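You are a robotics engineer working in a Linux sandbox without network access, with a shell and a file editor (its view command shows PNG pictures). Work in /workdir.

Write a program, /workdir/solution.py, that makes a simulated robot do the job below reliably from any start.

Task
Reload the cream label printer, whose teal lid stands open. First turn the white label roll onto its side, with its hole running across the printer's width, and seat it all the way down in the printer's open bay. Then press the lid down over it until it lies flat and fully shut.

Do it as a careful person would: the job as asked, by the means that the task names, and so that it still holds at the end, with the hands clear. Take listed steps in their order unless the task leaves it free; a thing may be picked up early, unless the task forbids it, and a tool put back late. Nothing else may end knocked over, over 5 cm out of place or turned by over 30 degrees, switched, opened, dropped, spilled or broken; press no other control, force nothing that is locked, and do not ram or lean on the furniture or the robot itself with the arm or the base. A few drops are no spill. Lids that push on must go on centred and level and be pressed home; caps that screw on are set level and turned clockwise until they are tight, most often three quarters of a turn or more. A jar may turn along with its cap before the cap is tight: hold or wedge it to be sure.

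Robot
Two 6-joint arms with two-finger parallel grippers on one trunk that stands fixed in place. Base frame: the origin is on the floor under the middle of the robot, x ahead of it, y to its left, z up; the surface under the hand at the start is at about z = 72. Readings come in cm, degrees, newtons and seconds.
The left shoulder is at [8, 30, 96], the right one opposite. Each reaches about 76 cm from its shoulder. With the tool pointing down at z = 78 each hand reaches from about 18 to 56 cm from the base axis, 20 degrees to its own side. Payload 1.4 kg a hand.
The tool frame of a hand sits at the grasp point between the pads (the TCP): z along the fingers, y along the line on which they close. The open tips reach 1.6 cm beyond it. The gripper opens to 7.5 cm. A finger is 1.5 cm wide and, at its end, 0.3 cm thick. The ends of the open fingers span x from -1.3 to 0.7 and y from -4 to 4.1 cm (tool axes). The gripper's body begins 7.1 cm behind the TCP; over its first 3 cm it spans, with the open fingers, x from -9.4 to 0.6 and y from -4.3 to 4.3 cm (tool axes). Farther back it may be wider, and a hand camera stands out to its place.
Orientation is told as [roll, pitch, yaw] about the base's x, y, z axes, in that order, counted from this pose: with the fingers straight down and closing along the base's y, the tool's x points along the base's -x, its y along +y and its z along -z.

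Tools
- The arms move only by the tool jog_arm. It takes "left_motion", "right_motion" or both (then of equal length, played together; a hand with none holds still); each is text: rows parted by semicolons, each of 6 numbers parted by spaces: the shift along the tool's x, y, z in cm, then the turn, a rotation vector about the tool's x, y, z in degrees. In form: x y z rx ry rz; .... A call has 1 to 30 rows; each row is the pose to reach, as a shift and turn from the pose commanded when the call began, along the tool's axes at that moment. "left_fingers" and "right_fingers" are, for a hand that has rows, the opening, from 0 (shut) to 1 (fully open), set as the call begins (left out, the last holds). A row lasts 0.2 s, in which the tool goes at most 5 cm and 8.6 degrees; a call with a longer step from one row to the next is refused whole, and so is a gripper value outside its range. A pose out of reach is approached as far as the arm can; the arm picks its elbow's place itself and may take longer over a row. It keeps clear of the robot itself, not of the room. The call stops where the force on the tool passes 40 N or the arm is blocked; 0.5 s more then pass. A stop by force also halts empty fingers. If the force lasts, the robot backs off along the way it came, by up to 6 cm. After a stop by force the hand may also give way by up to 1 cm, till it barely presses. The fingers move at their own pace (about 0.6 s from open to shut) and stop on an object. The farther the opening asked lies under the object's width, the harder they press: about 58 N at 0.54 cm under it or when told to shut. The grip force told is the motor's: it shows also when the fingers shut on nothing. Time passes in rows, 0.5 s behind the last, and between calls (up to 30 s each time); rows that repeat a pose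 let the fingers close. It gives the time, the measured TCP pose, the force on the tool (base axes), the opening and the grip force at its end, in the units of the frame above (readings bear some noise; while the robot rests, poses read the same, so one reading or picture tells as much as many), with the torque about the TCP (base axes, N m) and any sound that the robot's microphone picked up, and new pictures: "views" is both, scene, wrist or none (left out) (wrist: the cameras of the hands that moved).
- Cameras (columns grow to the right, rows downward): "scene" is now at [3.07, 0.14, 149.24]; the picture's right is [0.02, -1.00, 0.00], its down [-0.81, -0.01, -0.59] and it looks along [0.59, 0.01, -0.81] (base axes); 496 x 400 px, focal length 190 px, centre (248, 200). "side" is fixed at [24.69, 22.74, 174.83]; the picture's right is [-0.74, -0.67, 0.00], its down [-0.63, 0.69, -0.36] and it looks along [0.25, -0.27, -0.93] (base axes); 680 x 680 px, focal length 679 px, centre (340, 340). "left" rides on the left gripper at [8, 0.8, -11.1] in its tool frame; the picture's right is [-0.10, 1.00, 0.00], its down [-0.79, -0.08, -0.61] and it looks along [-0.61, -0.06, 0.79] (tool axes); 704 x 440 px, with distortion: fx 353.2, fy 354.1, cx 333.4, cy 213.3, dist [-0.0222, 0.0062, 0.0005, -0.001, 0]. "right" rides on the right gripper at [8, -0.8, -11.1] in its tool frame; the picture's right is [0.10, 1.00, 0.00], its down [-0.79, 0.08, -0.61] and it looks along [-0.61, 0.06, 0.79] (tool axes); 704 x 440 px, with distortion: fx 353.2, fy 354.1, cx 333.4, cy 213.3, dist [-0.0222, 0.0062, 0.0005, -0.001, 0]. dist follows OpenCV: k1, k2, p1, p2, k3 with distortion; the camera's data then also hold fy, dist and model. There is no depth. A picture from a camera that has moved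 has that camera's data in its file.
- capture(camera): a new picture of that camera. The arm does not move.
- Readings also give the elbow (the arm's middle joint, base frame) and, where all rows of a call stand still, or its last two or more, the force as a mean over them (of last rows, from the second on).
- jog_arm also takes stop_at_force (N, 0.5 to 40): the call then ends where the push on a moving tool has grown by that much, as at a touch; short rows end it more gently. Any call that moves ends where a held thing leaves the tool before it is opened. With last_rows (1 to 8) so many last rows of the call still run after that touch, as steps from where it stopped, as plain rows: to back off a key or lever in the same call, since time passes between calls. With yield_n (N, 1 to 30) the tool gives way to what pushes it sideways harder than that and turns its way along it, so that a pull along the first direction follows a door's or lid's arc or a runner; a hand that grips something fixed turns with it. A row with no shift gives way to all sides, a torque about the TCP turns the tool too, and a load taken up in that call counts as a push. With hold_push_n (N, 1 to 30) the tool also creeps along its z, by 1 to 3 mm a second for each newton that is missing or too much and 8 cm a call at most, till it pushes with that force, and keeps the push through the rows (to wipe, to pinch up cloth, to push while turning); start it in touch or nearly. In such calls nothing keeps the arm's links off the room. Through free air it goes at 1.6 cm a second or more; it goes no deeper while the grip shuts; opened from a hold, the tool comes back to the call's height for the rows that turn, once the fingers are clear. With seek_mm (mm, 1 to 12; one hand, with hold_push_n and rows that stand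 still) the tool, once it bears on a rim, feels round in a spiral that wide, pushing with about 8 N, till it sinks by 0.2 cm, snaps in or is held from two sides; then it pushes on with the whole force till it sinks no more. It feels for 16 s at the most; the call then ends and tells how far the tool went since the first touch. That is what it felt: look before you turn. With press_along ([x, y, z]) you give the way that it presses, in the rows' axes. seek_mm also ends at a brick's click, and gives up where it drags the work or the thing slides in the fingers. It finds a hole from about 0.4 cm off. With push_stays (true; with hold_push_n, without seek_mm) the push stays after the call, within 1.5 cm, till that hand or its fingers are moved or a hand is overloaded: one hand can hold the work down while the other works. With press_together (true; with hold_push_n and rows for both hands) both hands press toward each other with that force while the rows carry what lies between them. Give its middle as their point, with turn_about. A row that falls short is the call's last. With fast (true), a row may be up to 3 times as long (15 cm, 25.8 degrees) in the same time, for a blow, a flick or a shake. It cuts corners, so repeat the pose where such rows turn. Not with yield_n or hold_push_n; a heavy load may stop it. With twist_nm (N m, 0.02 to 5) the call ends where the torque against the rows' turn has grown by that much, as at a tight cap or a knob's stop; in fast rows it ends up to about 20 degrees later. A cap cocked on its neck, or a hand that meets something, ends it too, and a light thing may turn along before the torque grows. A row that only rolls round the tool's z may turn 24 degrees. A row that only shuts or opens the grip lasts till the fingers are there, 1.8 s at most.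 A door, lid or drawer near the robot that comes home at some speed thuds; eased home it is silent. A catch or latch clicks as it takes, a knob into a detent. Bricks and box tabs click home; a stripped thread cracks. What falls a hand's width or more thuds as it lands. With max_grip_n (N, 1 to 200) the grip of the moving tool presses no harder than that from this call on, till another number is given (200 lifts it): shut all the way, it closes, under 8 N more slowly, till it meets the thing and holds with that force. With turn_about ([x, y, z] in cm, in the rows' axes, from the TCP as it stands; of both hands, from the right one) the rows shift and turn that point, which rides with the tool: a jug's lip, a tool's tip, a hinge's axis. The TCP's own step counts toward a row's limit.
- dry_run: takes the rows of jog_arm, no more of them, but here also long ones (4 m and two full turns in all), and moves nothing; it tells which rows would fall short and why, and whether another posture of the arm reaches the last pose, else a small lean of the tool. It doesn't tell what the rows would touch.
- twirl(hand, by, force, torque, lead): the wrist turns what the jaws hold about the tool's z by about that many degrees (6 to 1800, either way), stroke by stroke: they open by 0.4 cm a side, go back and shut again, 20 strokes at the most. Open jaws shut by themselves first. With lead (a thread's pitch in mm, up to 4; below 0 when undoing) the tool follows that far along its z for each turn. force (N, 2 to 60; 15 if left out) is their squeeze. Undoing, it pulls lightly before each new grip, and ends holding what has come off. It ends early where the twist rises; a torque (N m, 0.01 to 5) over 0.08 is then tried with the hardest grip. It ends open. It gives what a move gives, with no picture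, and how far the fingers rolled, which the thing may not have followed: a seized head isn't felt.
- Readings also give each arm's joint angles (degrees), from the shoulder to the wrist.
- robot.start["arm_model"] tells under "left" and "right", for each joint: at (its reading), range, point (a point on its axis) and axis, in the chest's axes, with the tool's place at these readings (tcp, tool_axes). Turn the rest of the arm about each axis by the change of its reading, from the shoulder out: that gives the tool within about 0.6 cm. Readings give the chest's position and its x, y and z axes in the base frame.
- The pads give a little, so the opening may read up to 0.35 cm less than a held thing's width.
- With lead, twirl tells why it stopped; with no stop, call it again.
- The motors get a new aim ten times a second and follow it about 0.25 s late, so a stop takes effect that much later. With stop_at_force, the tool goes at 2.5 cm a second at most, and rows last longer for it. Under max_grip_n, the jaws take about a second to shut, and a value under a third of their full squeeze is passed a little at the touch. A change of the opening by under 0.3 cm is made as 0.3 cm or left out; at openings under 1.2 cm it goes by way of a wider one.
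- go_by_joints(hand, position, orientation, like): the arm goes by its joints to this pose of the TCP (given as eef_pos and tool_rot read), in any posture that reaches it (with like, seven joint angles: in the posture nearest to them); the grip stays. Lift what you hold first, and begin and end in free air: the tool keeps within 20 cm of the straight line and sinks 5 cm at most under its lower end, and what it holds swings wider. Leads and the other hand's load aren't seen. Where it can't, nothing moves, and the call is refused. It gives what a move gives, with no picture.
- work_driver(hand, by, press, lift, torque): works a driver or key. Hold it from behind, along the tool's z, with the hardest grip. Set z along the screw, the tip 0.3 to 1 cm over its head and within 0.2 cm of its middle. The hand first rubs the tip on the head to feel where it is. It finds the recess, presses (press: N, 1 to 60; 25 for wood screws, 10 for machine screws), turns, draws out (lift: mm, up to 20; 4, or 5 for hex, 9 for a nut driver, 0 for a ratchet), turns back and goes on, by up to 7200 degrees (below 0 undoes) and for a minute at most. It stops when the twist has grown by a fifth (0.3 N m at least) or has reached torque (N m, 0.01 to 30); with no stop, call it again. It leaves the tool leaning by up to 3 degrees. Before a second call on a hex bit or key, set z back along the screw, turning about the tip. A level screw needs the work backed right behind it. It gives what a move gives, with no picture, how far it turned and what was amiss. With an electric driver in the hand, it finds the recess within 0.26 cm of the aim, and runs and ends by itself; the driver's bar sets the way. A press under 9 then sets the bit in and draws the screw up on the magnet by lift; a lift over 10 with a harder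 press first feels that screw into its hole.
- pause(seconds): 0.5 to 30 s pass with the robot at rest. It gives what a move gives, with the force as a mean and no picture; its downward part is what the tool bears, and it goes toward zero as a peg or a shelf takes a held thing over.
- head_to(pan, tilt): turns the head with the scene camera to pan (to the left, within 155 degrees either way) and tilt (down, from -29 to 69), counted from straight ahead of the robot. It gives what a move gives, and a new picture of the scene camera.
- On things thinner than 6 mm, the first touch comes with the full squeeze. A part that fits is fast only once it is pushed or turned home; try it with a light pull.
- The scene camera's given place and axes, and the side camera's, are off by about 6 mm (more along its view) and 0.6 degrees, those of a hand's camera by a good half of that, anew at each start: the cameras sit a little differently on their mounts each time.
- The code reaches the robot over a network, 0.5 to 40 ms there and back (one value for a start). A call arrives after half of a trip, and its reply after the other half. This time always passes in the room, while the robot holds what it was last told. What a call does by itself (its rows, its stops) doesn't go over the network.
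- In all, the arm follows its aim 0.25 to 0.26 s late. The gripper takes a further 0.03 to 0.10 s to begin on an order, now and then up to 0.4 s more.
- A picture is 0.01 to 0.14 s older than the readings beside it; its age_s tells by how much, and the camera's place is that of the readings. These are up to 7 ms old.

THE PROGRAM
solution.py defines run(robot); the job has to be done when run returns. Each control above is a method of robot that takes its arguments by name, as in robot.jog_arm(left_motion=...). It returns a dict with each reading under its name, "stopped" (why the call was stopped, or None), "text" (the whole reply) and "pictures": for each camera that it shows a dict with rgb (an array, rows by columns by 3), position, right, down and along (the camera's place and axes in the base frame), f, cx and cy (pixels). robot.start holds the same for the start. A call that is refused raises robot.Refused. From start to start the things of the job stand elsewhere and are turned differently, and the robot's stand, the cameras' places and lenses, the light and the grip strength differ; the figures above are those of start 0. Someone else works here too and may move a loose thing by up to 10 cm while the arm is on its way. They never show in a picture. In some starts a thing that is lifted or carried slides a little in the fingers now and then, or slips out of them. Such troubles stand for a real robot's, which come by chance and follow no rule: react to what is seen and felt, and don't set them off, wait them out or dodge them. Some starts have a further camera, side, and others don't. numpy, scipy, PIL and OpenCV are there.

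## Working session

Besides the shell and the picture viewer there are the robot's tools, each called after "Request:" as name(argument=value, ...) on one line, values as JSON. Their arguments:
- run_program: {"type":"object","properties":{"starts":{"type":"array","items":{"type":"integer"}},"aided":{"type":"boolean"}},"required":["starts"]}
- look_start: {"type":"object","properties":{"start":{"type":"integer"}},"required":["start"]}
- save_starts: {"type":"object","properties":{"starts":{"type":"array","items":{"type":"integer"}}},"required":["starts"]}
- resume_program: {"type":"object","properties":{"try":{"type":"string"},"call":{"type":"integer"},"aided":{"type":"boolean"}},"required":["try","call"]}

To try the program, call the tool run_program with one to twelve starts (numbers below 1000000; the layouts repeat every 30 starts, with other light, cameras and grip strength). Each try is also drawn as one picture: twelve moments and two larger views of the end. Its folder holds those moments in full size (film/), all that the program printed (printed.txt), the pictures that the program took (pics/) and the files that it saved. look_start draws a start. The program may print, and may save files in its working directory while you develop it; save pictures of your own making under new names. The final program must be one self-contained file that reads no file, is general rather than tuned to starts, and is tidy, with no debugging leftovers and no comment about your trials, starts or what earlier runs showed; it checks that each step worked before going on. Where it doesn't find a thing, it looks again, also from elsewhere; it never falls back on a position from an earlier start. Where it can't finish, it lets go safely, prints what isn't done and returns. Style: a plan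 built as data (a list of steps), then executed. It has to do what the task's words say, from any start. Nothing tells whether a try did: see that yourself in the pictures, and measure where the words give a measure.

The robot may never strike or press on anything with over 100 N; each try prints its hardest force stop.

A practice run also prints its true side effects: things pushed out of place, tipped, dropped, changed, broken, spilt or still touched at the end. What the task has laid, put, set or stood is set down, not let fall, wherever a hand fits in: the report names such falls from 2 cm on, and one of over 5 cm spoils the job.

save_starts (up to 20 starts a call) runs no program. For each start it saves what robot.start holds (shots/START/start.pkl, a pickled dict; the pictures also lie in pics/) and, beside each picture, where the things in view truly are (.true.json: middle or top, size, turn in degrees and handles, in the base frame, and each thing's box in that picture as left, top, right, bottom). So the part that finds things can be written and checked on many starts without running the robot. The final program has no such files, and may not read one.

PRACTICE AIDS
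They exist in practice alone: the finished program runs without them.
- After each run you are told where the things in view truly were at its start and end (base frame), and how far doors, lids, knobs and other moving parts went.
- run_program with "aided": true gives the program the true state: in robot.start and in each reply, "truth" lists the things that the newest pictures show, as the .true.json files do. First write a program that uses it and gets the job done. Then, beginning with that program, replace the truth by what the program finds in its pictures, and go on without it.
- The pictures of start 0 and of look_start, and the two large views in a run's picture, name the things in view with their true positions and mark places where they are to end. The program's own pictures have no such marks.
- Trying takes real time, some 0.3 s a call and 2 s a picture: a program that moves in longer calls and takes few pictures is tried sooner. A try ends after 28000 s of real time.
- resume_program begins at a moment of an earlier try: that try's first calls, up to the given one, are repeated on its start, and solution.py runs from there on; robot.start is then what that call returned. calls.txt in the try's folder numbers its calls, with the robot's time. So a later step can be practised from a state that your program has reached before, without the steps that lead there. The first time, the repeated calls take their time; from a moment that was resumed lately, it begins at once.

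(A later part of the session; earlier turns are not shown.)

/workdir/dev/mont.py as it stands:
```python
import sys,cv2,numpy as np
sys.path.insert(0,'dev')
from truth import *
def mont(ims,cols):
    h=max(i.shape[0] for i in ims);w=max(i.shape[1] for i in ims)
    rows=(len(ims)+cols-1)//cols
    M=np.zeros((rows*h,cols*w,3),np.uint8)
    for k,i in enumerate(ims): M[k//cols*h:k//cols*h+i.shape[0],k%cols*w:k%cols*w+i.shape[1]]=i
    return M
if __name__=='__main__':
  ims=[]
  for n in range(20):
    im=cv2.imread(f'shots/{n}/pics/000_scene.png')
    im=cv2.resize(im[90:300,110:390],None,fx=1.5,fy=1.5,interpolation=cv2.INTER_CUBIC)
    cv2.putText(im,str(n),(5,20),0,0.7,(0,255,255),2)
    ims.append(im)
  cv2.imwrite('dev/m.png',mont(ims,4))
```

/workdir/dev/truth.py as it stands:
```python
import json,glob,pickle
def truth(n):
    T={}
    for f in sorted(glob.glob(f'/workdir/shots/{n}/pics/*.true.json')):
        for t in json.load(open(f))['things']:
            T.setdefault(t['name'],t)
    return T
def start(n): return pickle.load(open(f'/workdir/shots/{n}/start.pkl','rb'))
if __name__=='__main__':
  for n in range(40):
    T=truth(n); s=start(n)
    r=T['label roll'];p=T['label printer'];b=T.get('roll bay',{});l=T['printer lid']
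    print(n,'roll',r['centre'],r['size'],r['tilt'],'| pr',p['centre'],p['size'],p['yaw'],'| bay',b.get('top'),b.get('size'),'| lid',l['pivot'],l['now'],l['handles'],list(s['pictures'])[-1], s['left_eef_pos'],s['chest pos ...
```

View /workdir/dev/m.png

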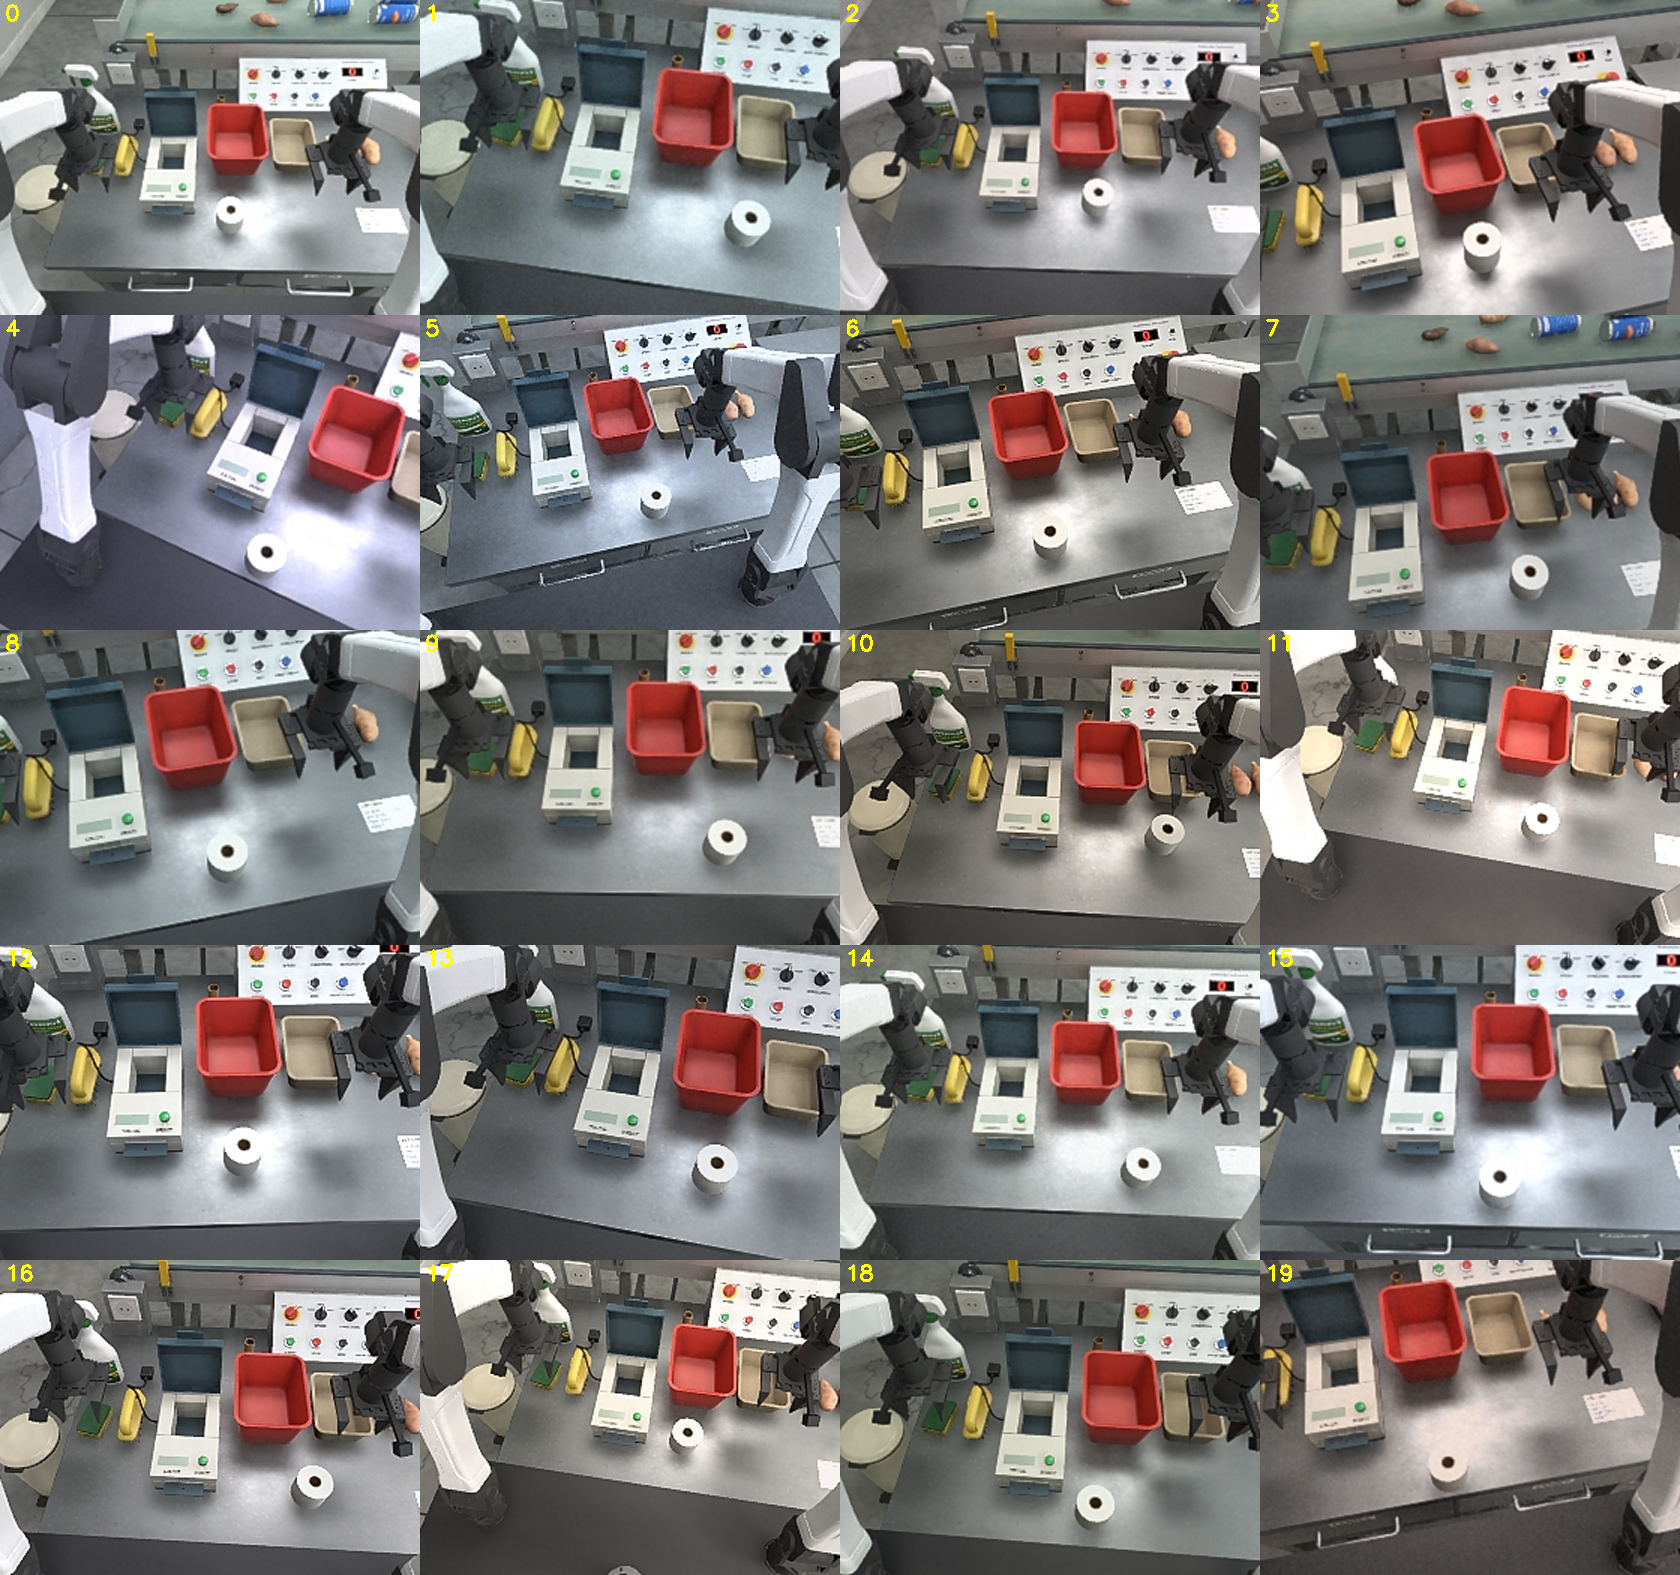

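```bash
cd /workdir; cat > dev/a.py <<'E'
import sys,cv2,numpy as np
sys.path.insert(0,'dev')
from truth import *
from mont import mont
ims=[]
for n in [1,4,7,11]:
    s=start(n)
    ims.append(s['pictures']['side']['rgb'][...,::-1])
cv2.imwrite('dev/m.png',mont(ims,2))
for n in range(0,40,3):
    s=start(n)
    print(n,[(c,p['rgb'].shape[:2],p['f'],p['cx'],p['cy'],np.round(p['position'],1).tolist()) for c,p in s['pictures'].items()], s['head pan, tilt'])
E
python3 dev/a.py
```

```text
0 [('scene', (400, 496), 189.7, 248.0, 200.0, [3.1, 0.1, 149.2]), ('right', (440, 704), 353.2, 333.4, 213.3, [31.8, -31.0, 99.5]), ('left', (440, 704), 353.2, 333.4, 213.3, [31.7, 30.8, 99.7]), ('side', (680, 680), 679.3, 340.0, 340.0, [24.7, 22.7, 174.8])] [1.1, 53.8]
3 [('scene', (400, 496), 256.5, 248.0, 200.0, [3.4, -1.8, 149.9]), ('right', (440, 704), 353.2, 333.4, 213.3, [31.7, -31.0, 99.5]), ('left', (440, 704), 353.2, 333.4, 213.3, [31.5, 30.8, 100.6]), ('side', (680, 680), 711.8, 340.0, 340.0, [43.1, -30.3, 171.4])] [-12.5, 49.3]
6 [('scene', (400, 496), 225.7, 248.0, 200.0, [2.7, -1.5, 149.0]), ('right', (440, 704), 353.2, 333.4, 213.3, [31.6, -30.9, 99.5]), ('left', (440, 704), 353.2, 333.4, 213.3, [31.6, 30.7, 99.6]), ('side', (680, 680), 619.5, 340.0, 340.0, [37.0, 9.5, 180.7])] [-11.4, 55.5]
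9 [('scene', (400, 496), 230.8, 248.0, 200.0, [2.1, 0.0, 148.2]), ('right', (440, 704), 353.2, 333.4, 213.3, [31.7, -30.8, 99.5]), ('left', (440, 704), 353.2, 333.4, 213.3, [31.7, 30.7, 99.6]), ('side', (680, 680), 584.6, 340.0, 340.0, [24.2, -2.1, 180.6])] [0.3, 61.8]
12 [('scene', (400, 496), 249.5, 248.0, 200.0, [2.4, -0.2, 148.5]), ('right', (440, 704), 353.2, 333.4, 213.3, [31.7, -30.9, 99.5]), ('left', (440, 704), 353.2, 333.4, 213.3, [31.6, 31.1, 99.7]), ('side', (680, 680), 767.0, 340.0, 340.0, [9.0, 10.1, 174.4])] [-1.4, 59.3]
15 [('scene', (400, 496), 256.4, 248.0, 200.0, [2.7, 0.2, 148.8]), ('right', (440, 704), 353.2, 333.4, 213.3, [31.7, -30.6, 99.5]), ('left', (440, 704), 353.2, 333.4, 213.3, [31.6, 31.0, 99.6]), ('side', (680, 680), 628.8, 340.0, 340.0, [53.8, 11.5, 180.0])] [1.5, 56.8]
18 [('scene', (400, 496), 221.9, 248.0, 200.0, [2.6, 0.5, 148.7]), ('right', (440, 704), 353.2, 333.4, 213.3, [31.6, -31.0, 99.5]), ('left', (440, 704), 353.2, 333.4, 213.3, [31.8, 30.9, 99.7]), ('side', (680, 680), 641.5, 340.0, 340.0, [19.2, 2.7, 178.7])] [4.0, 58.0]
21 [('scene', (400, 496), 246.4, 248.0, 200.0, [3.2, 0.6, 149.4]), ('right', (440, 704), 353.2, 333.4, 213.3, [31.7, -31.0, 99.5]), ('left', (440, 704), 353.2, 333.4, 213.3, [31.6, 31.1, 99.7]), ('side', (680, 680), 701.4, 340.0, 340.0, [33.4, 5.1, 179.5])] [4.2, 53.0]
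24 [('scene', (400, 496), 199.6, 248.0, 200.0, [2.4, -1.9, 148.8]), ('right', (440, 704), 353.2, 333.4, 213.3, [31.5, -30.9, 99.6]), ('left', (440, 704), 353.2, 333.4, 213.3, [31.8, 30.7, 99.7]), ('side', (680, 680), 597.7, 340.0, 340.0, [18.0, 17.4, 180.4])] [-15.3, 57.1]
27 [('scene', (400, 496), 216.9, 248.0, 200.0, [2.6, -0.8, 148.7]), ('right', (440, 704), 353.2, 333.4, 213.3, [31.8, -30.8, 99.5]), ('left', (440, 704), 353.2, 333.4, 213.3, [31.6, 30.9, 99.9]), ('side', (680, 680), 934.1, 340.0, 340.0, [7.7, 13.4, 214.7])] [-6.3, 57.7]
30 [('scene', (400, 496), 243.0, 248.0, 200.0, [3.1, 0.2, 149.3]), ('right', (440, 704), 353.2, 333.4, 213.3, [31.7, -31.0, 99.5]), ('left', (440, 704), 353.2, 333.4, 213.3, [31.7, 31.0, 99.7]), ('side', (680, 680), 784.6, 340.0, 340.0, [13.7, 10.6, 174.2])] [1.3, 53.3]
33 [('scene', (400, 496), 208.1, 248.0, 200.0, [3.7, -0.6, 150.1]), ('right', (440, 704), 353.2, 333.4, 213.3, [31.6, -30.9, 99.5]), ('left', (440, 704), 353.2, 333.4, 213.3, [31.3, 30.9, 100.4]), ('side', (680, 680), 812.9, 340.0, 340.0, [45.2, -6.2, 177.0])] [-4.0, 47.6]
36 [('scene', (400, 496), 235.8, 248.0, 200.0, [2.4, -0.7, 148.5]), ('right', (440, 704), 353.2, 333.4, 213.3, [31.6, -31.0, 99.5]), ('left', (440, 704), 353.2, 333.4, 213.3, [31.9, 30.9, 99.6]), ('side', (680, 680), 590.9, 340.0, 340.0, [12.7, -11.7, 175.9])] [-5.5, 59.6]
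39 [('scene', (400, 496), 198.9, 248.0, 200.0, [2.6, 0.5, 148.7]), ('right', (440, 704), 353.2, 333.4, 213.3, [31.7, -30.9, 99.4]), ('left', (440, 704), 353.2, 333.4, 213.3, [31.6, 30.8, 99.7]), ('side', (680, 680), 604.5, 340.0, 340.0, [13.1, 15.7, 176.9])] [4.0, 58.0]
```

View /workdir/dev/m.png

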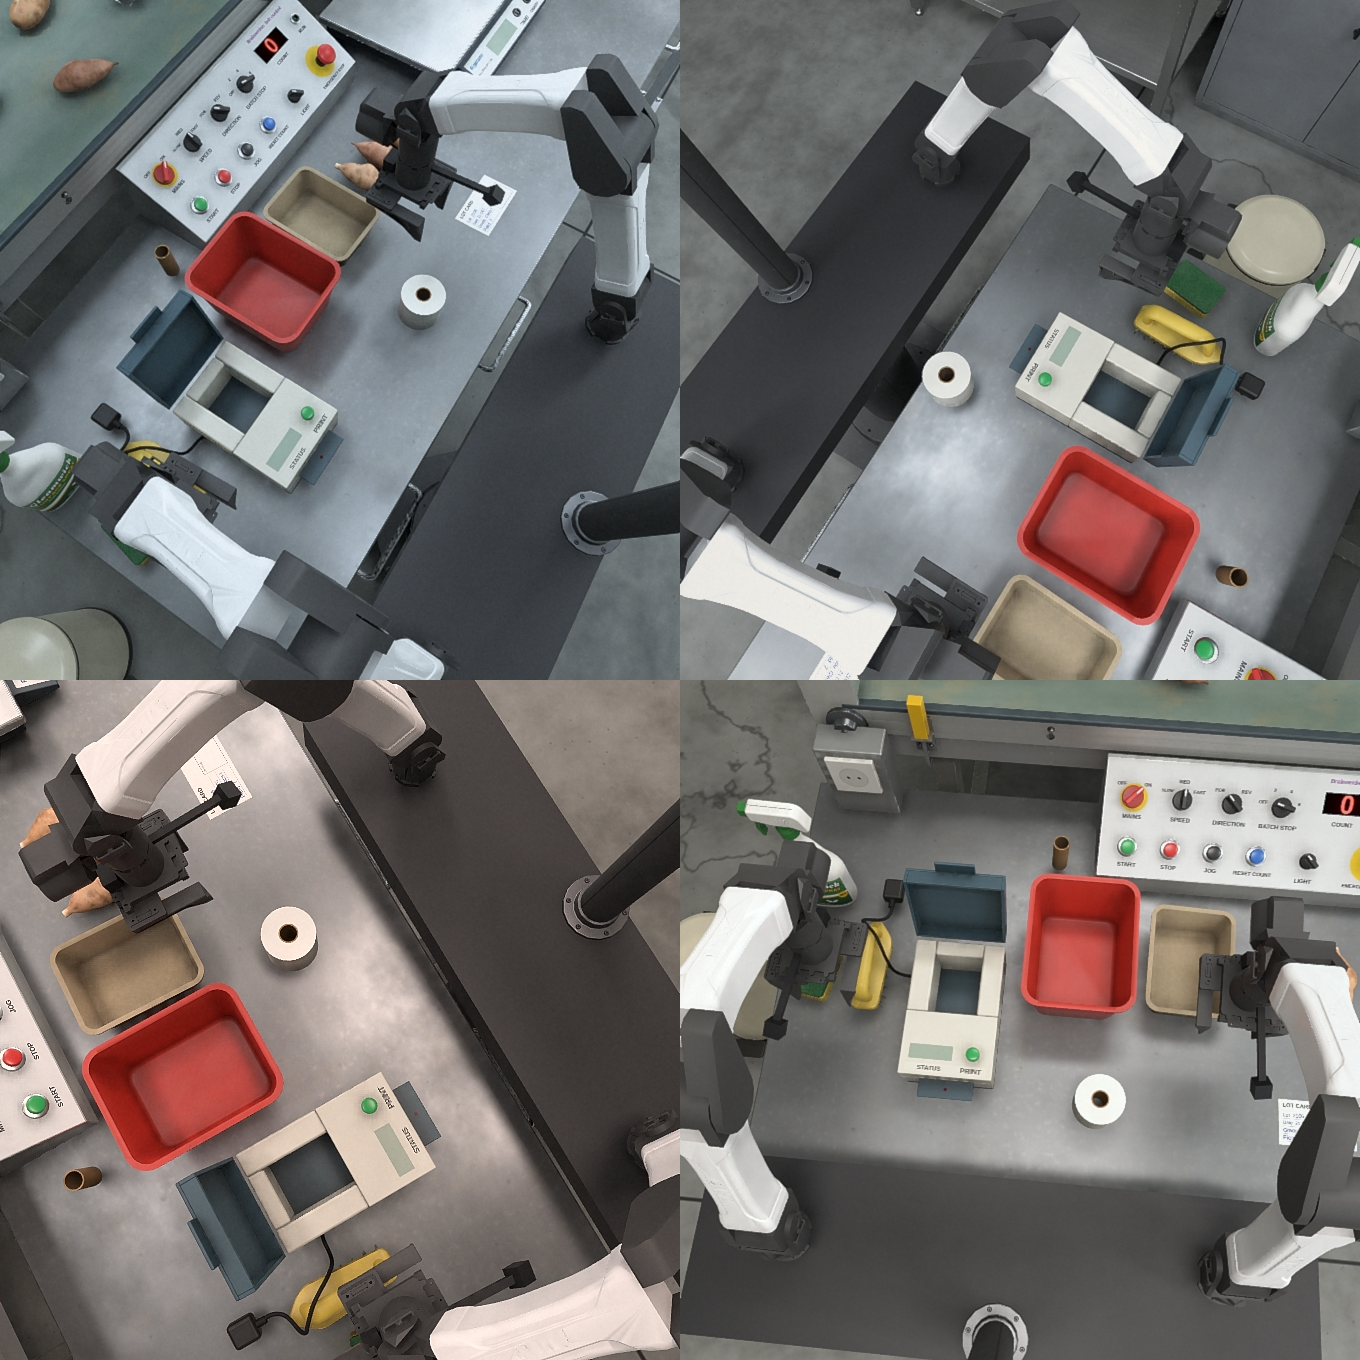

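```bash
cd /workdir; cat > dev/kin.py <<'E'
import numpy as np
from scipy.spatial.transform import Rotation as Rot
R0=np.diag([-1.,1,-1])
def rv(v): return Rot.from_rotvec(np.radians(v)).as_matrix()
def from_rpy(r): return Rot.from_euler('xyz',r,degrees=True).as_matrix()@R0
def to_rpy(R): return Rot.from_matrix(R@R0).as_euler('xyz',degrees=True)
class Kin:
    def __init__(s,start,hand):
        m=start['arm_model'][hand]; c=np.array(start['chest position'])
        s.idx=[0,1,3,4,5,6]
        s.at=np.array(m['at'])[s.idx]; s.rng=np.array(m['range'])[s.idx]
        s.pt=np.array(m['point'])[s.idx]+c; s.ax=np.array(m['axis'])[s.idx]; s.ax/=np.linalg.norm(s.ax,axis=1)[:,None]
        s.p0=np.array(m['tcp'])+c; s.R0=Rot.from_matrix(np.array(m['tool_axes']).T).as_matrix()
    def fk(s,q,full=False):
        R=np.eye(3);t=np.zeros(3);P=[];A=[]
        for i in range(6):
            P.append(R@s.pt[i]+t);A.append(R@s.ax[i])
            Ri=rv(s.ax[i]*(q[i]-s.at[i]))
            t=R@(s.pt[i]-Ri@s.pt[i])+t;R=R@Ri
        if full: return R@s.p0+t,R@s.R0,np.array(P),np.array(A)
        return R@s.p0+t,R@s.R0
    def ik(s,p,R,q=None,it=60):
        q=np.array(s.at if q is None else q,float)
        for _ in range(it):
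            pc,Rc,P,A=s.fk(q,True)
            e=np.r_[p-pc,15*Rot.from_matrix(R@Rc.T).as_rotvec()]
            if np.linalg.norm(e)<0.01: break
            J=np.vstack([np.cross(A,pc-P).T,15*A.T])
            d=np.degrees(np.linalg.solve(J.T@J+0.5*np.eye(6),J.T@e))
            d*=min(1,20/np.abs(d).max())
            q=np.clip(q+d,s.rng[:,0],s.rng[:,1])
        return q,np.linalg.norm(e)
E
cat > solution.py <<'E'
import numpy as np, pickle
from scipy.spatial.transform import Rotation as Rot
def run(robot):
    print([a for a in dir(robot) if not a.startswith('_')])
    print(robot.start.keys())
    T={t['name']:t for t in robot.start['truth']} if isinstance(robot.start['truth'],list) else robot.start['truth']
    print(T)
    def go(h,p,o):
        try:
            r=robot.go_by_joints(hand=h,position=p,orientation=o)
            print(h,p,o,'\n',r['text'])
        except robot.Refused as e: print('refused',h,p,o,e)
    def cap(c):
        r=robot.capture(camera=c); print(c,list(r.keys())); return r
    go('right',[39,-5.7,90],[0,0,0]); cap('right')
    go('right',[39,-4.4,83],[0,0,0]); cap('right')
    go('right',[36,-15,95],[85,0,0]); cap('right'); cap('side')
    go('left',[38,5,97],[-85,0,0]); cap('left');cap('right'); cap('side')
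    go('left',[40,20,100],[0,0,0])
    go('right',[40,-30,90],[0,0,0])
    go('left',[50,12,97],[0,-20,0]); cap('left')
    go('left',[54,12,88],[0,-20,0]); cap('left');cap('side')
    go('left',[48,12,92],[0,0,0]); cap('left');cap('side')
    r=robot.jog_arm(left_motion='0 0 -1 0 0 0;0 0 -1 0 0 0;0 0 -1 0 0 0;0 0 -1 0 0 0',left_fingers=0,views='wrist'); print(r['text'])
    print(robot.dry_run(left_motion='-30 0 0 0 0 0'))
E
```

```text
(no output)
```

Request:
run_program(starts=[0], aided=true)

```text
start 0: the program ran to its end; ended at 11 s after 23 calls; force stops 0; side effects: none; picture: runs/003_start0/film.png
truly, at the start (base frame, cm): label roll middle [39.1, -5.7, 75.6], turned -168.0 degrees; roll bay top [56.5, 12.0, 73.2], turned -90.0 degrees; printer lid middle [67.5, 12.0, 87.9], turned to 100.0 degrees (shut 0.0, open 100.0); print button middle [44.8, 7.8, 81.4], slid to -0.0 (shut 0.0, open 0.3); scrubbing brush middle [60.7, 28.0, 76.2], turned 0.0 degrees; label printer middle [51.0, 12.0, 76.2], turned -90.0 degrees; lot card middle [40.0, -50.0, 72.0], turned -90.0 degrees; sponge middle [59.0, 38.0, 73.6]; label printer cord middle [64.2, 25.6, 76.9]; pulp punnet middle [65.0, -27.0, 75.2], turned -92.0 degrees; stamp drawer middle [41.8, -32.0, 59.3], slid to 0.0 (shut 0.0, open 38.0); sweet potato middle [65.0, -41.1, 74.2], turned 6.0 degrees; sweet potato middle [65.0, -47.6, 74.3], turned 2.0 degrees; label drawer middle [41.8, 14.5, 59.3], slid to 0.0 (shut 0.0, open 38.0); red cull tub middle [64.5, -8.0, 78.0], turned -90.0 degrees; sweet potato middle [65.0, -53.9, 74.3], turned -2.0 degrees
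truly, at the end (base frame, cm): label roll middle [39.1, -5.7, 75.6], turned -168.0 degrees; roll bay top [56.5, 12.0, 73.2], turned -90.0 degrees; printer lid middle [67.5, 12.0, 87.9], turned to 100.0 degrees (shut 0.0, open 100.0); print button middle [44.8, 7.8, 81.4], slid to -0.0 (shut 0.0, open 0.3); label printer middle [51.0, 12.0, 76.2], turned -90.0 degrees; label printer cord middle [64.2, 25.6, 76.9]; scrubbing brush middle [60.7, 28.0, 76.2], turned 0.0 degrees; red cull tub middle [64.5, -8.0, 78.0], turned -90.0 degrees; lot card middle [40.0, -50.0, 72.0], turned -90.0 degrees; label printer plug middle [75.0, 26.0, 74.1], turned -90.0 degrees; pulp punnet middle [65.0, -27.0, 75.2], turned -92.0 degrees; stamp drawer middle [41.8, -32.0, 59.3], slid to 0.0 (shut 0.0, open 38.0); sponge middle [59.0, 38.0, 73.6]; sweet potato middle [65.0, -41.1, 74.2], turned 6.0 degrees; label drawer middle [41.8, 14.5, 59.3], slid to 0.0 (shut 0.0, open 38.0); sweet potato middle [65.0, -47.6, 74.3], turned 2.0 degrees
truly, parts that move: printer lid turns from 0 (shut) to 100 (open) degrees: 100 at the start, 100 to 100 on the way, 100 at the end; print button slides from 0 (shut) to 3 (open) mm: -0 at the start, -0 to -0 on the way, -0 at the end; stamp drawer slides from 0 (shut) to 380 (open) mm: 0 at the start, 0 to 0 on the way, 0 at the end; label drawer slides from 0 (shut) to 380 (open) mm: 0 at the start, 0 to 0 on the way, 0 at the end; spray bottle trigger turns from 0 (shut) to 20 (open) degrees: -0 at the start, -0 to -0 on the way, -0 at the end
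ture; short by 26.3 cm and 0.0 degrees; no clear posture reaches the last pose from here)", 'truth': [{'name': 'label roll', 'centre': [39.1, -5.7, 75.6], 'size': [8.0, 8.0, 7.2], 'yaw': -168.0, 'tilt': 0, 'foot_top_z': [72.0, 79.2]}, {'name': 'roll bay', 'top': [56.5, 12.0, 73.2], 'size': [8.0, 10.0], 'yaw': -90.0}, {'name': 'printer lid', 'centre': [67.5, 12.0, 87.9], 'handles': [[69.3, 12.0, 95.9]], 'moves': 'turns', 'axis': [0.0, 1.0, 0.0], 'pivot': [64.2, 12.0, 80.6], 'now': 100.0, 'shut_open': [0.0, 100.0]}, {'name': 'print button', 'centre': [44.8, 7.8, 81.4], 'handles': [[44.8, 7.8, 81.9]], 'moves': 'slides', 'axis': [0.0, 0.0, -1.0], 'now': -0.0, 'shut_open': [0.0, 0.3]}, {'name': 'label printer', 'centre': [51.0, 12.0, 76.2], 'size': [15.0, 26.0, 8.5], 'yaw': -90.0, 'tilt': 0, 'foot_top_z': [72.0, 80.5]}, {'name': 'label printer cord', 'centre': [64.2, 25.6, 76.9], 'corners': [[72.0, 26.0, 75.3], [67.3, 29.6, 78.7], [59.9, 23.8, 74.9], [59.0, 19.5, 74.0]], 'top_z': 80.5}, {'name': 'scrubbing brush', 'centre': [60.7, 28.0, 76.2], 'size': [16.3, 6.3, 8.4], 'yaw': 0.0, 'tilt': 0, 'foot_top_z': [72.0, 80.4], 'handles': [[59.7, 28.0, 79.5]]}, {'name': 'red cull tub', 'centre': [64.5, -8.0, 78.0], 'size': [17.0, 22.0, 12.0], 'yaw': -90.0, 'tilt': 0, 'foot_top_z': [72.0, 84.0]}, {'name': 'lot card', 'centre': [40.0, -50.0, 72.0], 'size': [12.7, 7.6, 0.0], 'yaw': -90.0, 'tilt': 0, 'foot_top_z': [72.0, 72.0]}, {'name': 'label printer plug', 'centre': [75.0, 26.0, 74.1], 'size': [3.6, 4.0, 4.3], 'yaw': -90.0, 'tilt': 1, 'foot_top_z': [72.0, 76.3]}, {'name': 'pulp punnet', 'centre': [65.0, -27.0, 75.2], 'size': [13.5, 18.5, 6.5], 'yaw': -92.0, 'tilt': 0, 'foot_top_z': [72.0, 78.5]}, {'name': 'stamp drawer', 'centre': [41.8, -32.0, 59.3], 'handles': [[22.0, -32.0, 61.0]],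 'moves': 'slides', 'axis': [-1.0, 0.0, 0.0], 'now': 0.0, 'shut_open': [0.0, 38.0]}, {'name': 'sponge', 'centre': [59.0, 38.0, 73.6], 'corners': [[63.9, 40.2, 72.3], [55.1, 41.7, 72.3], [54.1, 35.8, 73.7], [62.9, 34.3, 74.9]], 'top_z': 75.2}, {'name': 'sweet potato', 'centre': [65.0, -41.1, 74.2], 'size': [10.9, 5.2, 4.4], 'yaw': 6.0, 'tilt': 0, 'foot_top_z': [72.0, 76.4]}, {'name': 'label drawer', 'centre': [41.8, 14.5, 59.3], 'handles': [[22.0, 14.5, 61.0]], 'moves': 'slides', 'axis': [-1.0, 0.0, 0.0], 'now': 0.0, 'shut_open': [0.0, 38.0]}, {'name': 'sweet potato', 'centre': [65.0, -47.6, 74.3], 'size': [11.7, 5.2, 4.6], 'yaw': 2.0, 'tilt': 0, 'foot_top_z': [72.0, 76.6]}], 'pictures': {}}
```

```bash
cd /workdir; ls -R runs/003_start0 | head -70; cut -c1-400 runs/003_start0/printed.txt | grep -v -E "^chest|^head" | head -150; cat runs/003_start0/calls.txt | cut -c1-200
```

```text
runs/003_start0:
calls.txt
film
film.png
pics
printed.txt
solution.py

runs/003_start0/film:
00_0s.png
01_0s.png
02_0s.png
03_6s.png
04_6s.png
05_6s.png
06_6s.png
07_6s.png
08_6s.png
09_11s.png
10_11s.png
11_11s.png

runs/003_start0/pics:
000_left.json
000_left.png
000_right.json
000_right.png
000_scene.json
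000_scene.png
000_side.json
000_side.png
002_right.json
002_right.png
004_right.json
004_right.png
006_right.json
006_right.png
007_side.json
007_side.png
009_left.json
009_left.png
010_right.json
010_right.png
011_side.json
011_side.png
016_left.json
016_left.png
018_left.json
018_left.png
019_side.json
019_side.png
021_left.json
021_left.png
022_side.json
022_side.png
023_left.json
023_left.png
['Refused', 'start']
dict_keys(['stopped', 'text', 'clock', 'left_eef_pos', 'left_tool_rot', 'left_ft_force', 'left_wrist_torque', 'left_gripper_width', 'left_finger_force', 'left_joint angles', 'left_elbow', 'right_eef_pos', 'right_tool_rot', 'right_ft_force', 'right_wrist_torque', 'right_gripper_width', 'right_finger_force', 'right_joint angles', 'right_elbow', 'chest position', 'chest axes', 'head pan, tilt', 'trut
{'label roll': {'name': 'label roll', 'centre': [39.1, -5.7, 75.6], 'size': [8.0, 8.0, 7.2], 'yaw': -168.0, 'tilt': 0, 'foot_top_z': [72.0, 79.2]}, 'roll bay': {'name': 'roll bay', 'top': [56.5, 12.0, 73.2], 'size': [8.0, 10.0], 'yaw': -90.0}, 'printer lid': {'name': 'printer lid', 'centre': [67.5, 12.0, 87.9], 'handles': [[69.3, 12.0, 95.9]], 'moves': 'turns', 'axis': [0.0, 1.0, 0.0], 'pivot': [6
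right [39, -5.7, 90] [0, 0, 0] 
 clock: 1.2
left_eef_pos: [39.73, 29.82, 88.57]
left_tool_rot: [-0.1, -0.1, -0.5]
left_ft_force: [1.4, -0.7, 0.1]
left_wrist_torque: [-0.01, -0.03, 0.02]
left_gripper_width: 7.51
left_finger_force: 0.0
left_joint angles: [0.3, 26.7, 0.0, 93.2, 60.1, 89.9, -0.2]
left_elbow: [19.8, 29.88, 119.59]
right_eef_pos: [38.94, -5.56, 90.25]
right_tool_rot: [0.3, -0.4, 0.5]
right_ft_force: [-8.0, -4.0, -1.5]
right_wrist_torque: [0.07, -0.07, 0.06]
right_gripper_width: 7.51
right_finger_force: 0.2
right_joint angles: [33.2, 40.8, 0.0, 66.8, 71.8, 89.9, 32.7]
right_elbow: [22.09, -19.39, 116.01]
right ['stopped', 'text', 'taken', 'truth', 'pictures']
right [39, -4.4, 83] [0, 0, 0] 
 clock: 2.0
left_eef_pos: [39.73, 29.78, 88.56]
left_tool_rot: [-0.1, -0.1, -0.6]
left_ft_force: [-0.1, 0.0, 0.3]
left_wrist_torque: [-0.01, 0.0, -0.01]
left_gripper_width: 7.51
left_finger_force: 0.0
left_joint angles: [0.3, 26.7, 0.0, 93.2, 60.1, 89.9, -0.2]
left_elbow: [19.9, 29.88, 119.6]
right_eef_pos: [39.34, -4.54, 83.47]
right_tool_rot: [0.3, -0.3, -0.1]
right_ft_force: [-0.3, -0.4, 2.5]
right_wrist_torque: [-0.01, 0.03, 0.06]
right_gripper_width: 7.51
right_finger_force: 0.1
right_joint angles: [34.0, 46.2, 0.0, 73.1, 60.3, 89.9, 34.0]
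right_elbow: [23.49, -18.2, 114.3]
right ['stopped', 'text', 'taken', 'truth', 'pictures']
right [36, -15, 95] [85, 0, 0] 
 clock: 3.3
left_eef_pos: [39.73, 29.76, 88.56]
left_tool_rot: [-0.1, -0.1, -0.6]
left_ft_force: [0.3, 0.5, 0.1]
left_wrist_torque: [0.04, -0.02, -0.01]
left_gripper_width: 7.51
left_finger_force: 0.1
left_joint angles: [0.3, 26.7, 0.0, 93.1, 60.1, 89.9, -0.2]
left_elbow: [19.9, 29.88, 119.6]
right_eef_pos: [35.91, -14.93, 94.68]
right_tool_rot: [84.4, 0.6, 0.4]
right_ft_force: [5.1, -4.0, -2.2]
right_wrist_torque: [-0.09, 0.02, 0.07]
right_gripper_width: 7.51
right_finger_force: 0.1
right_joint angles: [-2.4, 35.5, 0.0, 103.9, 67.8, 6.2, -26.7]
right_elbow: [23.29, -30.71, 117.5]
right ['stopped', 'text', 'taken', 'truth', 'pictures']
side ['stopped', 'text', 'taken', 'truth', 'pictures']
left [38, 5, 97] [-85, 0, 0] 
 clock: 4.8
left_eef_pos: [38.3, 5.0, 96.63]
left_tool_rot: [-84.6, 0.6, 0.5]
left_ft_force: [3.7, -0.3, -1.1]
left_wrist_torque: [0.04, 0.05, 0.07]
left_gripper_width: 7.51
left_finger_force: 0.0
left_joint angles: [12.9, 26.4, 0.0, 125.2, -39.2, 14.5, 68.9]
left_elbow: [19.41, 26.88, 119.7]
right_eef_pos: [35.93, -14.96, 94.65]
right_tool_rot: [84.5, 0.4, 0.3]
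right_ft_force: [1.6, -1.5, -1.1]
right_wrist_torque: [-0.06, -0.03, 0.02]
right_gripper_width: 7.51
right_finger_force: 0.1
right_joint angles: [-2.5, 35.5, 0.0, 103.9, 67.8, 6.2, -27.0]
right_elbow: [23.29, -30.71, 117.5]
left ['stopped', 'text', 'taken', 'truth', 'pictures']
right ['stopped', 'text', 'taken', 'truth', 'pictures']
side ['stopped', 'text', 'taken', 'truth', 'pictures']
left [40, 20, 100] [0, 0, 0] 
 clock: 6.4
left_eef_pos: [39.89, 20.13, 100.02]
left_tool_rot: [-0.3, -0.1, 0.4]
left_ft_force: [1.1, -0.9, 0.0]
left_wrist_torque: [-0.02, 0.03, 0.04]
left_gripper_width: 7.51
left_finger_force: 0.0
left_joint angles: [14.3, 28.8, 0.0, 63.6, 87.3, 89.8, 14.8]
left_elbow: [20.31, 26.3, 119.08]
right_eef_pos: [35.93, -14.96, 94.65]
right_tool_rot: [84.5, 0.4, 0.3]
right_ft_force: [1.3, -0.5, -1.1]
right_wrist_torque: [-0.05, -0.03, 0.01]
right_gripper_width: 7.51
right_finger_force: 0.0
right_joint angles: [-2.5, 35.5, 0.0, 103.9, 67.8, 6.2, -27.0]
right_elbow: [23.29, -30.71, 117.5]
right [40, -30, 90] [0, 0, 0] 
 clock: 7.7
left_eef_pos: [39.88, 20.09, 100.02]
left_tool_rot: [-0.3, -0.1, 0.4]
left_ft_force: [-3.9, 1.1, -1.9]
left_wrist_torque: [-0.03, 0.0, 0.02]
left_gripper_width: 7.51
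left_finger_force: 0.1
left_joint angles: [14.4, 28.9, 0.0, 63.6, 87.4, 89.7, 14.8]
left_elbow: [20.31, 26.3, 119.08]
right_eef_pos: [39.6, -30.1, 89.42]
right_tool_rot: [0.0, 1.0, 0.0]
right_ft_force: [0.8, -0.6, -1.5]
right_wrist_torque: [0.08, 0.03, 0.07]
right_gripper_width: 7.51
right_finger_force: 0.0
right_joint angles: [-0.2, 27.0, 0.0, 90.9, 63.1, 90.0, -0.2]
right_elbow: [19.99, -30.01, 119.49]
left [50, 12, 97] [0, -20, 0] 
 clock: 8.5
left_eef_pos: [49.81, 12.08, 97.26]
left_tool_rot: [0.0, -20.0, -0.2]
left_ft_force: [-9.5, 4.6, -4.0]
left_wrist_torque: [-0.01, 0.05, -0.05]
left_gripper_width: 7.51
left_finger_force: 0.0
left_joint angles: [22.9, 39.6, 0.0, 52.7, 69.2, 97.6, 21.5]
left_elbow: [23.29, 22.7, 116.4]
right_eef_pos: [39.74, -30.1, 89.59]
right_tool_rot: [0.1, 0.8, 0.0]
right_ft_force: [0.5, -0.8, -0.3]
right_wrist_torque: [0.0, -0.06, 0.02]
right_gripper_width: 7.51
right_finger_force: 0.2
right_joint angles: [-0.2, 27.0, 0.0, 90.5, 63.3, 89.9, -0.2]
right_elbow: [19.99, -30.01, 119.49]
left ['stopped', 'text', 'taken', 'truth', 'pictures']
left [54, 12, 88] [0, -20, 0] 
 clock: 9.4
left_eef_pos: [53.91, 11.86, 88.24]
left_tool_rot: [0.3, -20.2, -0.1]
left_ft_force: [2.5, -2.3, 2.0]
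left_wrist_torque: [0.01, 0.1, 0.04]
left_gripper_width: 7.51
left_finger_force: 0.0
left_joint angles: [21.5, 49.7, 0.0, 55.6, 55.9, 97.5, 20.2]
left_elbow: [26.59, 21.89, 113.11]
right_eef_pos: [39.74, -30.09, 89.59]
right_tool_rot: [0.1, 0.8, 0.1]
right_ft_force: [-1.3, -0.3, -1.3]
1 1.2 s go_by_joints
2 1.2 s capture
3 2.0 s go_by_joints
4 2.1 s capture
5 3.3 s go_by_joints
6 3.4 s capture
7 3.4 s capture
8 4.8 s go_by_joints
9 4.8 s capture
10 4.8 s capture
11 4.9 s capture
12 6.4 s go_by_joints
13 7.7 s go_by_joints
14 8.5 s go_by_joints
15 8.5 s capture
16 9.4 s go_by_joints
17 9.4 s capture
18 9.5 s capture
19 9.5 s capture
20 9.6 s capture
21 10.9 s jog_arm
22 11.0 s dry_run
```

```bash
cd /workdir; cat > dev/show.py <<'E'
import sys,cv2,glob,os
sys.path.insert(0,'/workdir/dev')
from mont import mont
# show.py run cols scale pics...
run=sys.argv[1];cols=int(sys.argv[2]);sc=float(sys.argv[3])
d=sorted(glob.glob(f'/workdir/runs/{run}*'))[0]
ims=[]
for p in sys.argv[4:]:
    for f in sorted(glob.glob(f'{d}/pics/*{p}*.png')):
        im=cv2.imread(f); im=cv2.resize(im,None,fx=sc,fy=sc,interpolation=cv2.INTER_AREA if sc<1 else cv2.INTER_CUBIC)
        cv2.putText(im,os.path.basename(f)[:-4],(5,18),0,0.6,(0,255,255),2); ims.append(im)
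cv2.imwrite('/workdir/dev/m.png',mont(ims,cols))
E
python3 dev/show.py 003 2 1 002_r 004_r 009_l 010_r 016_l 018_l 021_l 023_l; tail -c 6000 runs/003_start0/printed.txt | cut -c1-600 | tail -22
```

```text
left_tool_rot: [0.4, -19.2, -0.3]
left_ft_force: [2.1, -0.5, -0.3]
left_mean force: [2.69, -1.18, -0.94]
left_wrist_torque: [-0.03, -0.02, 0.0]
left_gripper_width: 0.0
left_finger_force: 44.5
left_joint angles: [21.6, 49.4, 0.0, 56.5, 56.3, 97.3, 20.2]
left_elbow: [26.5, 21.9, 113.19]
right_eef_pos: [39.75, -30.08, 89.6]
right_tool_rot: [0.1, 0.8, 0.1]
right_ft_force: [-0.6, -1.0, -1.7]
right_mean force: [-0.23, -0.14, -1.22]
right_wrist_torque: [-0.01, -0.05, 0.05]
right_gripper_width: 7.51
right_finger_force: 0.0
right_joint angles: [-0.2, 27.0, 0.0, 90.4, 63.3, 89.9, -0.2]
right_elbow: [19.99, -30.01, 119.49]
left joints allow a turn about the tool's z of: [140.0, -100.0]
chest position: [0.01, -0.01, 96.0]
chest axes: [[1.0, 0.0, 0.0], [0.0, 1.0, 0.0], [0.0, 0.0, 1.0]]
head pan, tilt: [1.1, 53.8]
{'stopped': None, 'text': "left hand would fall short: row 1 (row 1: the arm can't take that pose from this posture; short by 26.3 cm and 0.0 degrees; no clear posture reaches the last pose from here)", 'left hand would fall short': "row 1 (row 1: the arm can't take that pose from this posture; short by 26.3 cm and 0.0 degrees; no clear posture reaches the last pose from here)", 'truth': [{'name': 'label roll', 'centre': [39.1, -5.7, 75.6], 'size': [8.0, 8.0, 7.2], 'yaw': -168.0, 'tilt': 0, 'foot_top_z': [72.0, 79.2]}, {'name': 'roll bay', 'top': [56.5, 12.0, 73.2], 'size': [8.0, 10.0], 'yaw':
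```

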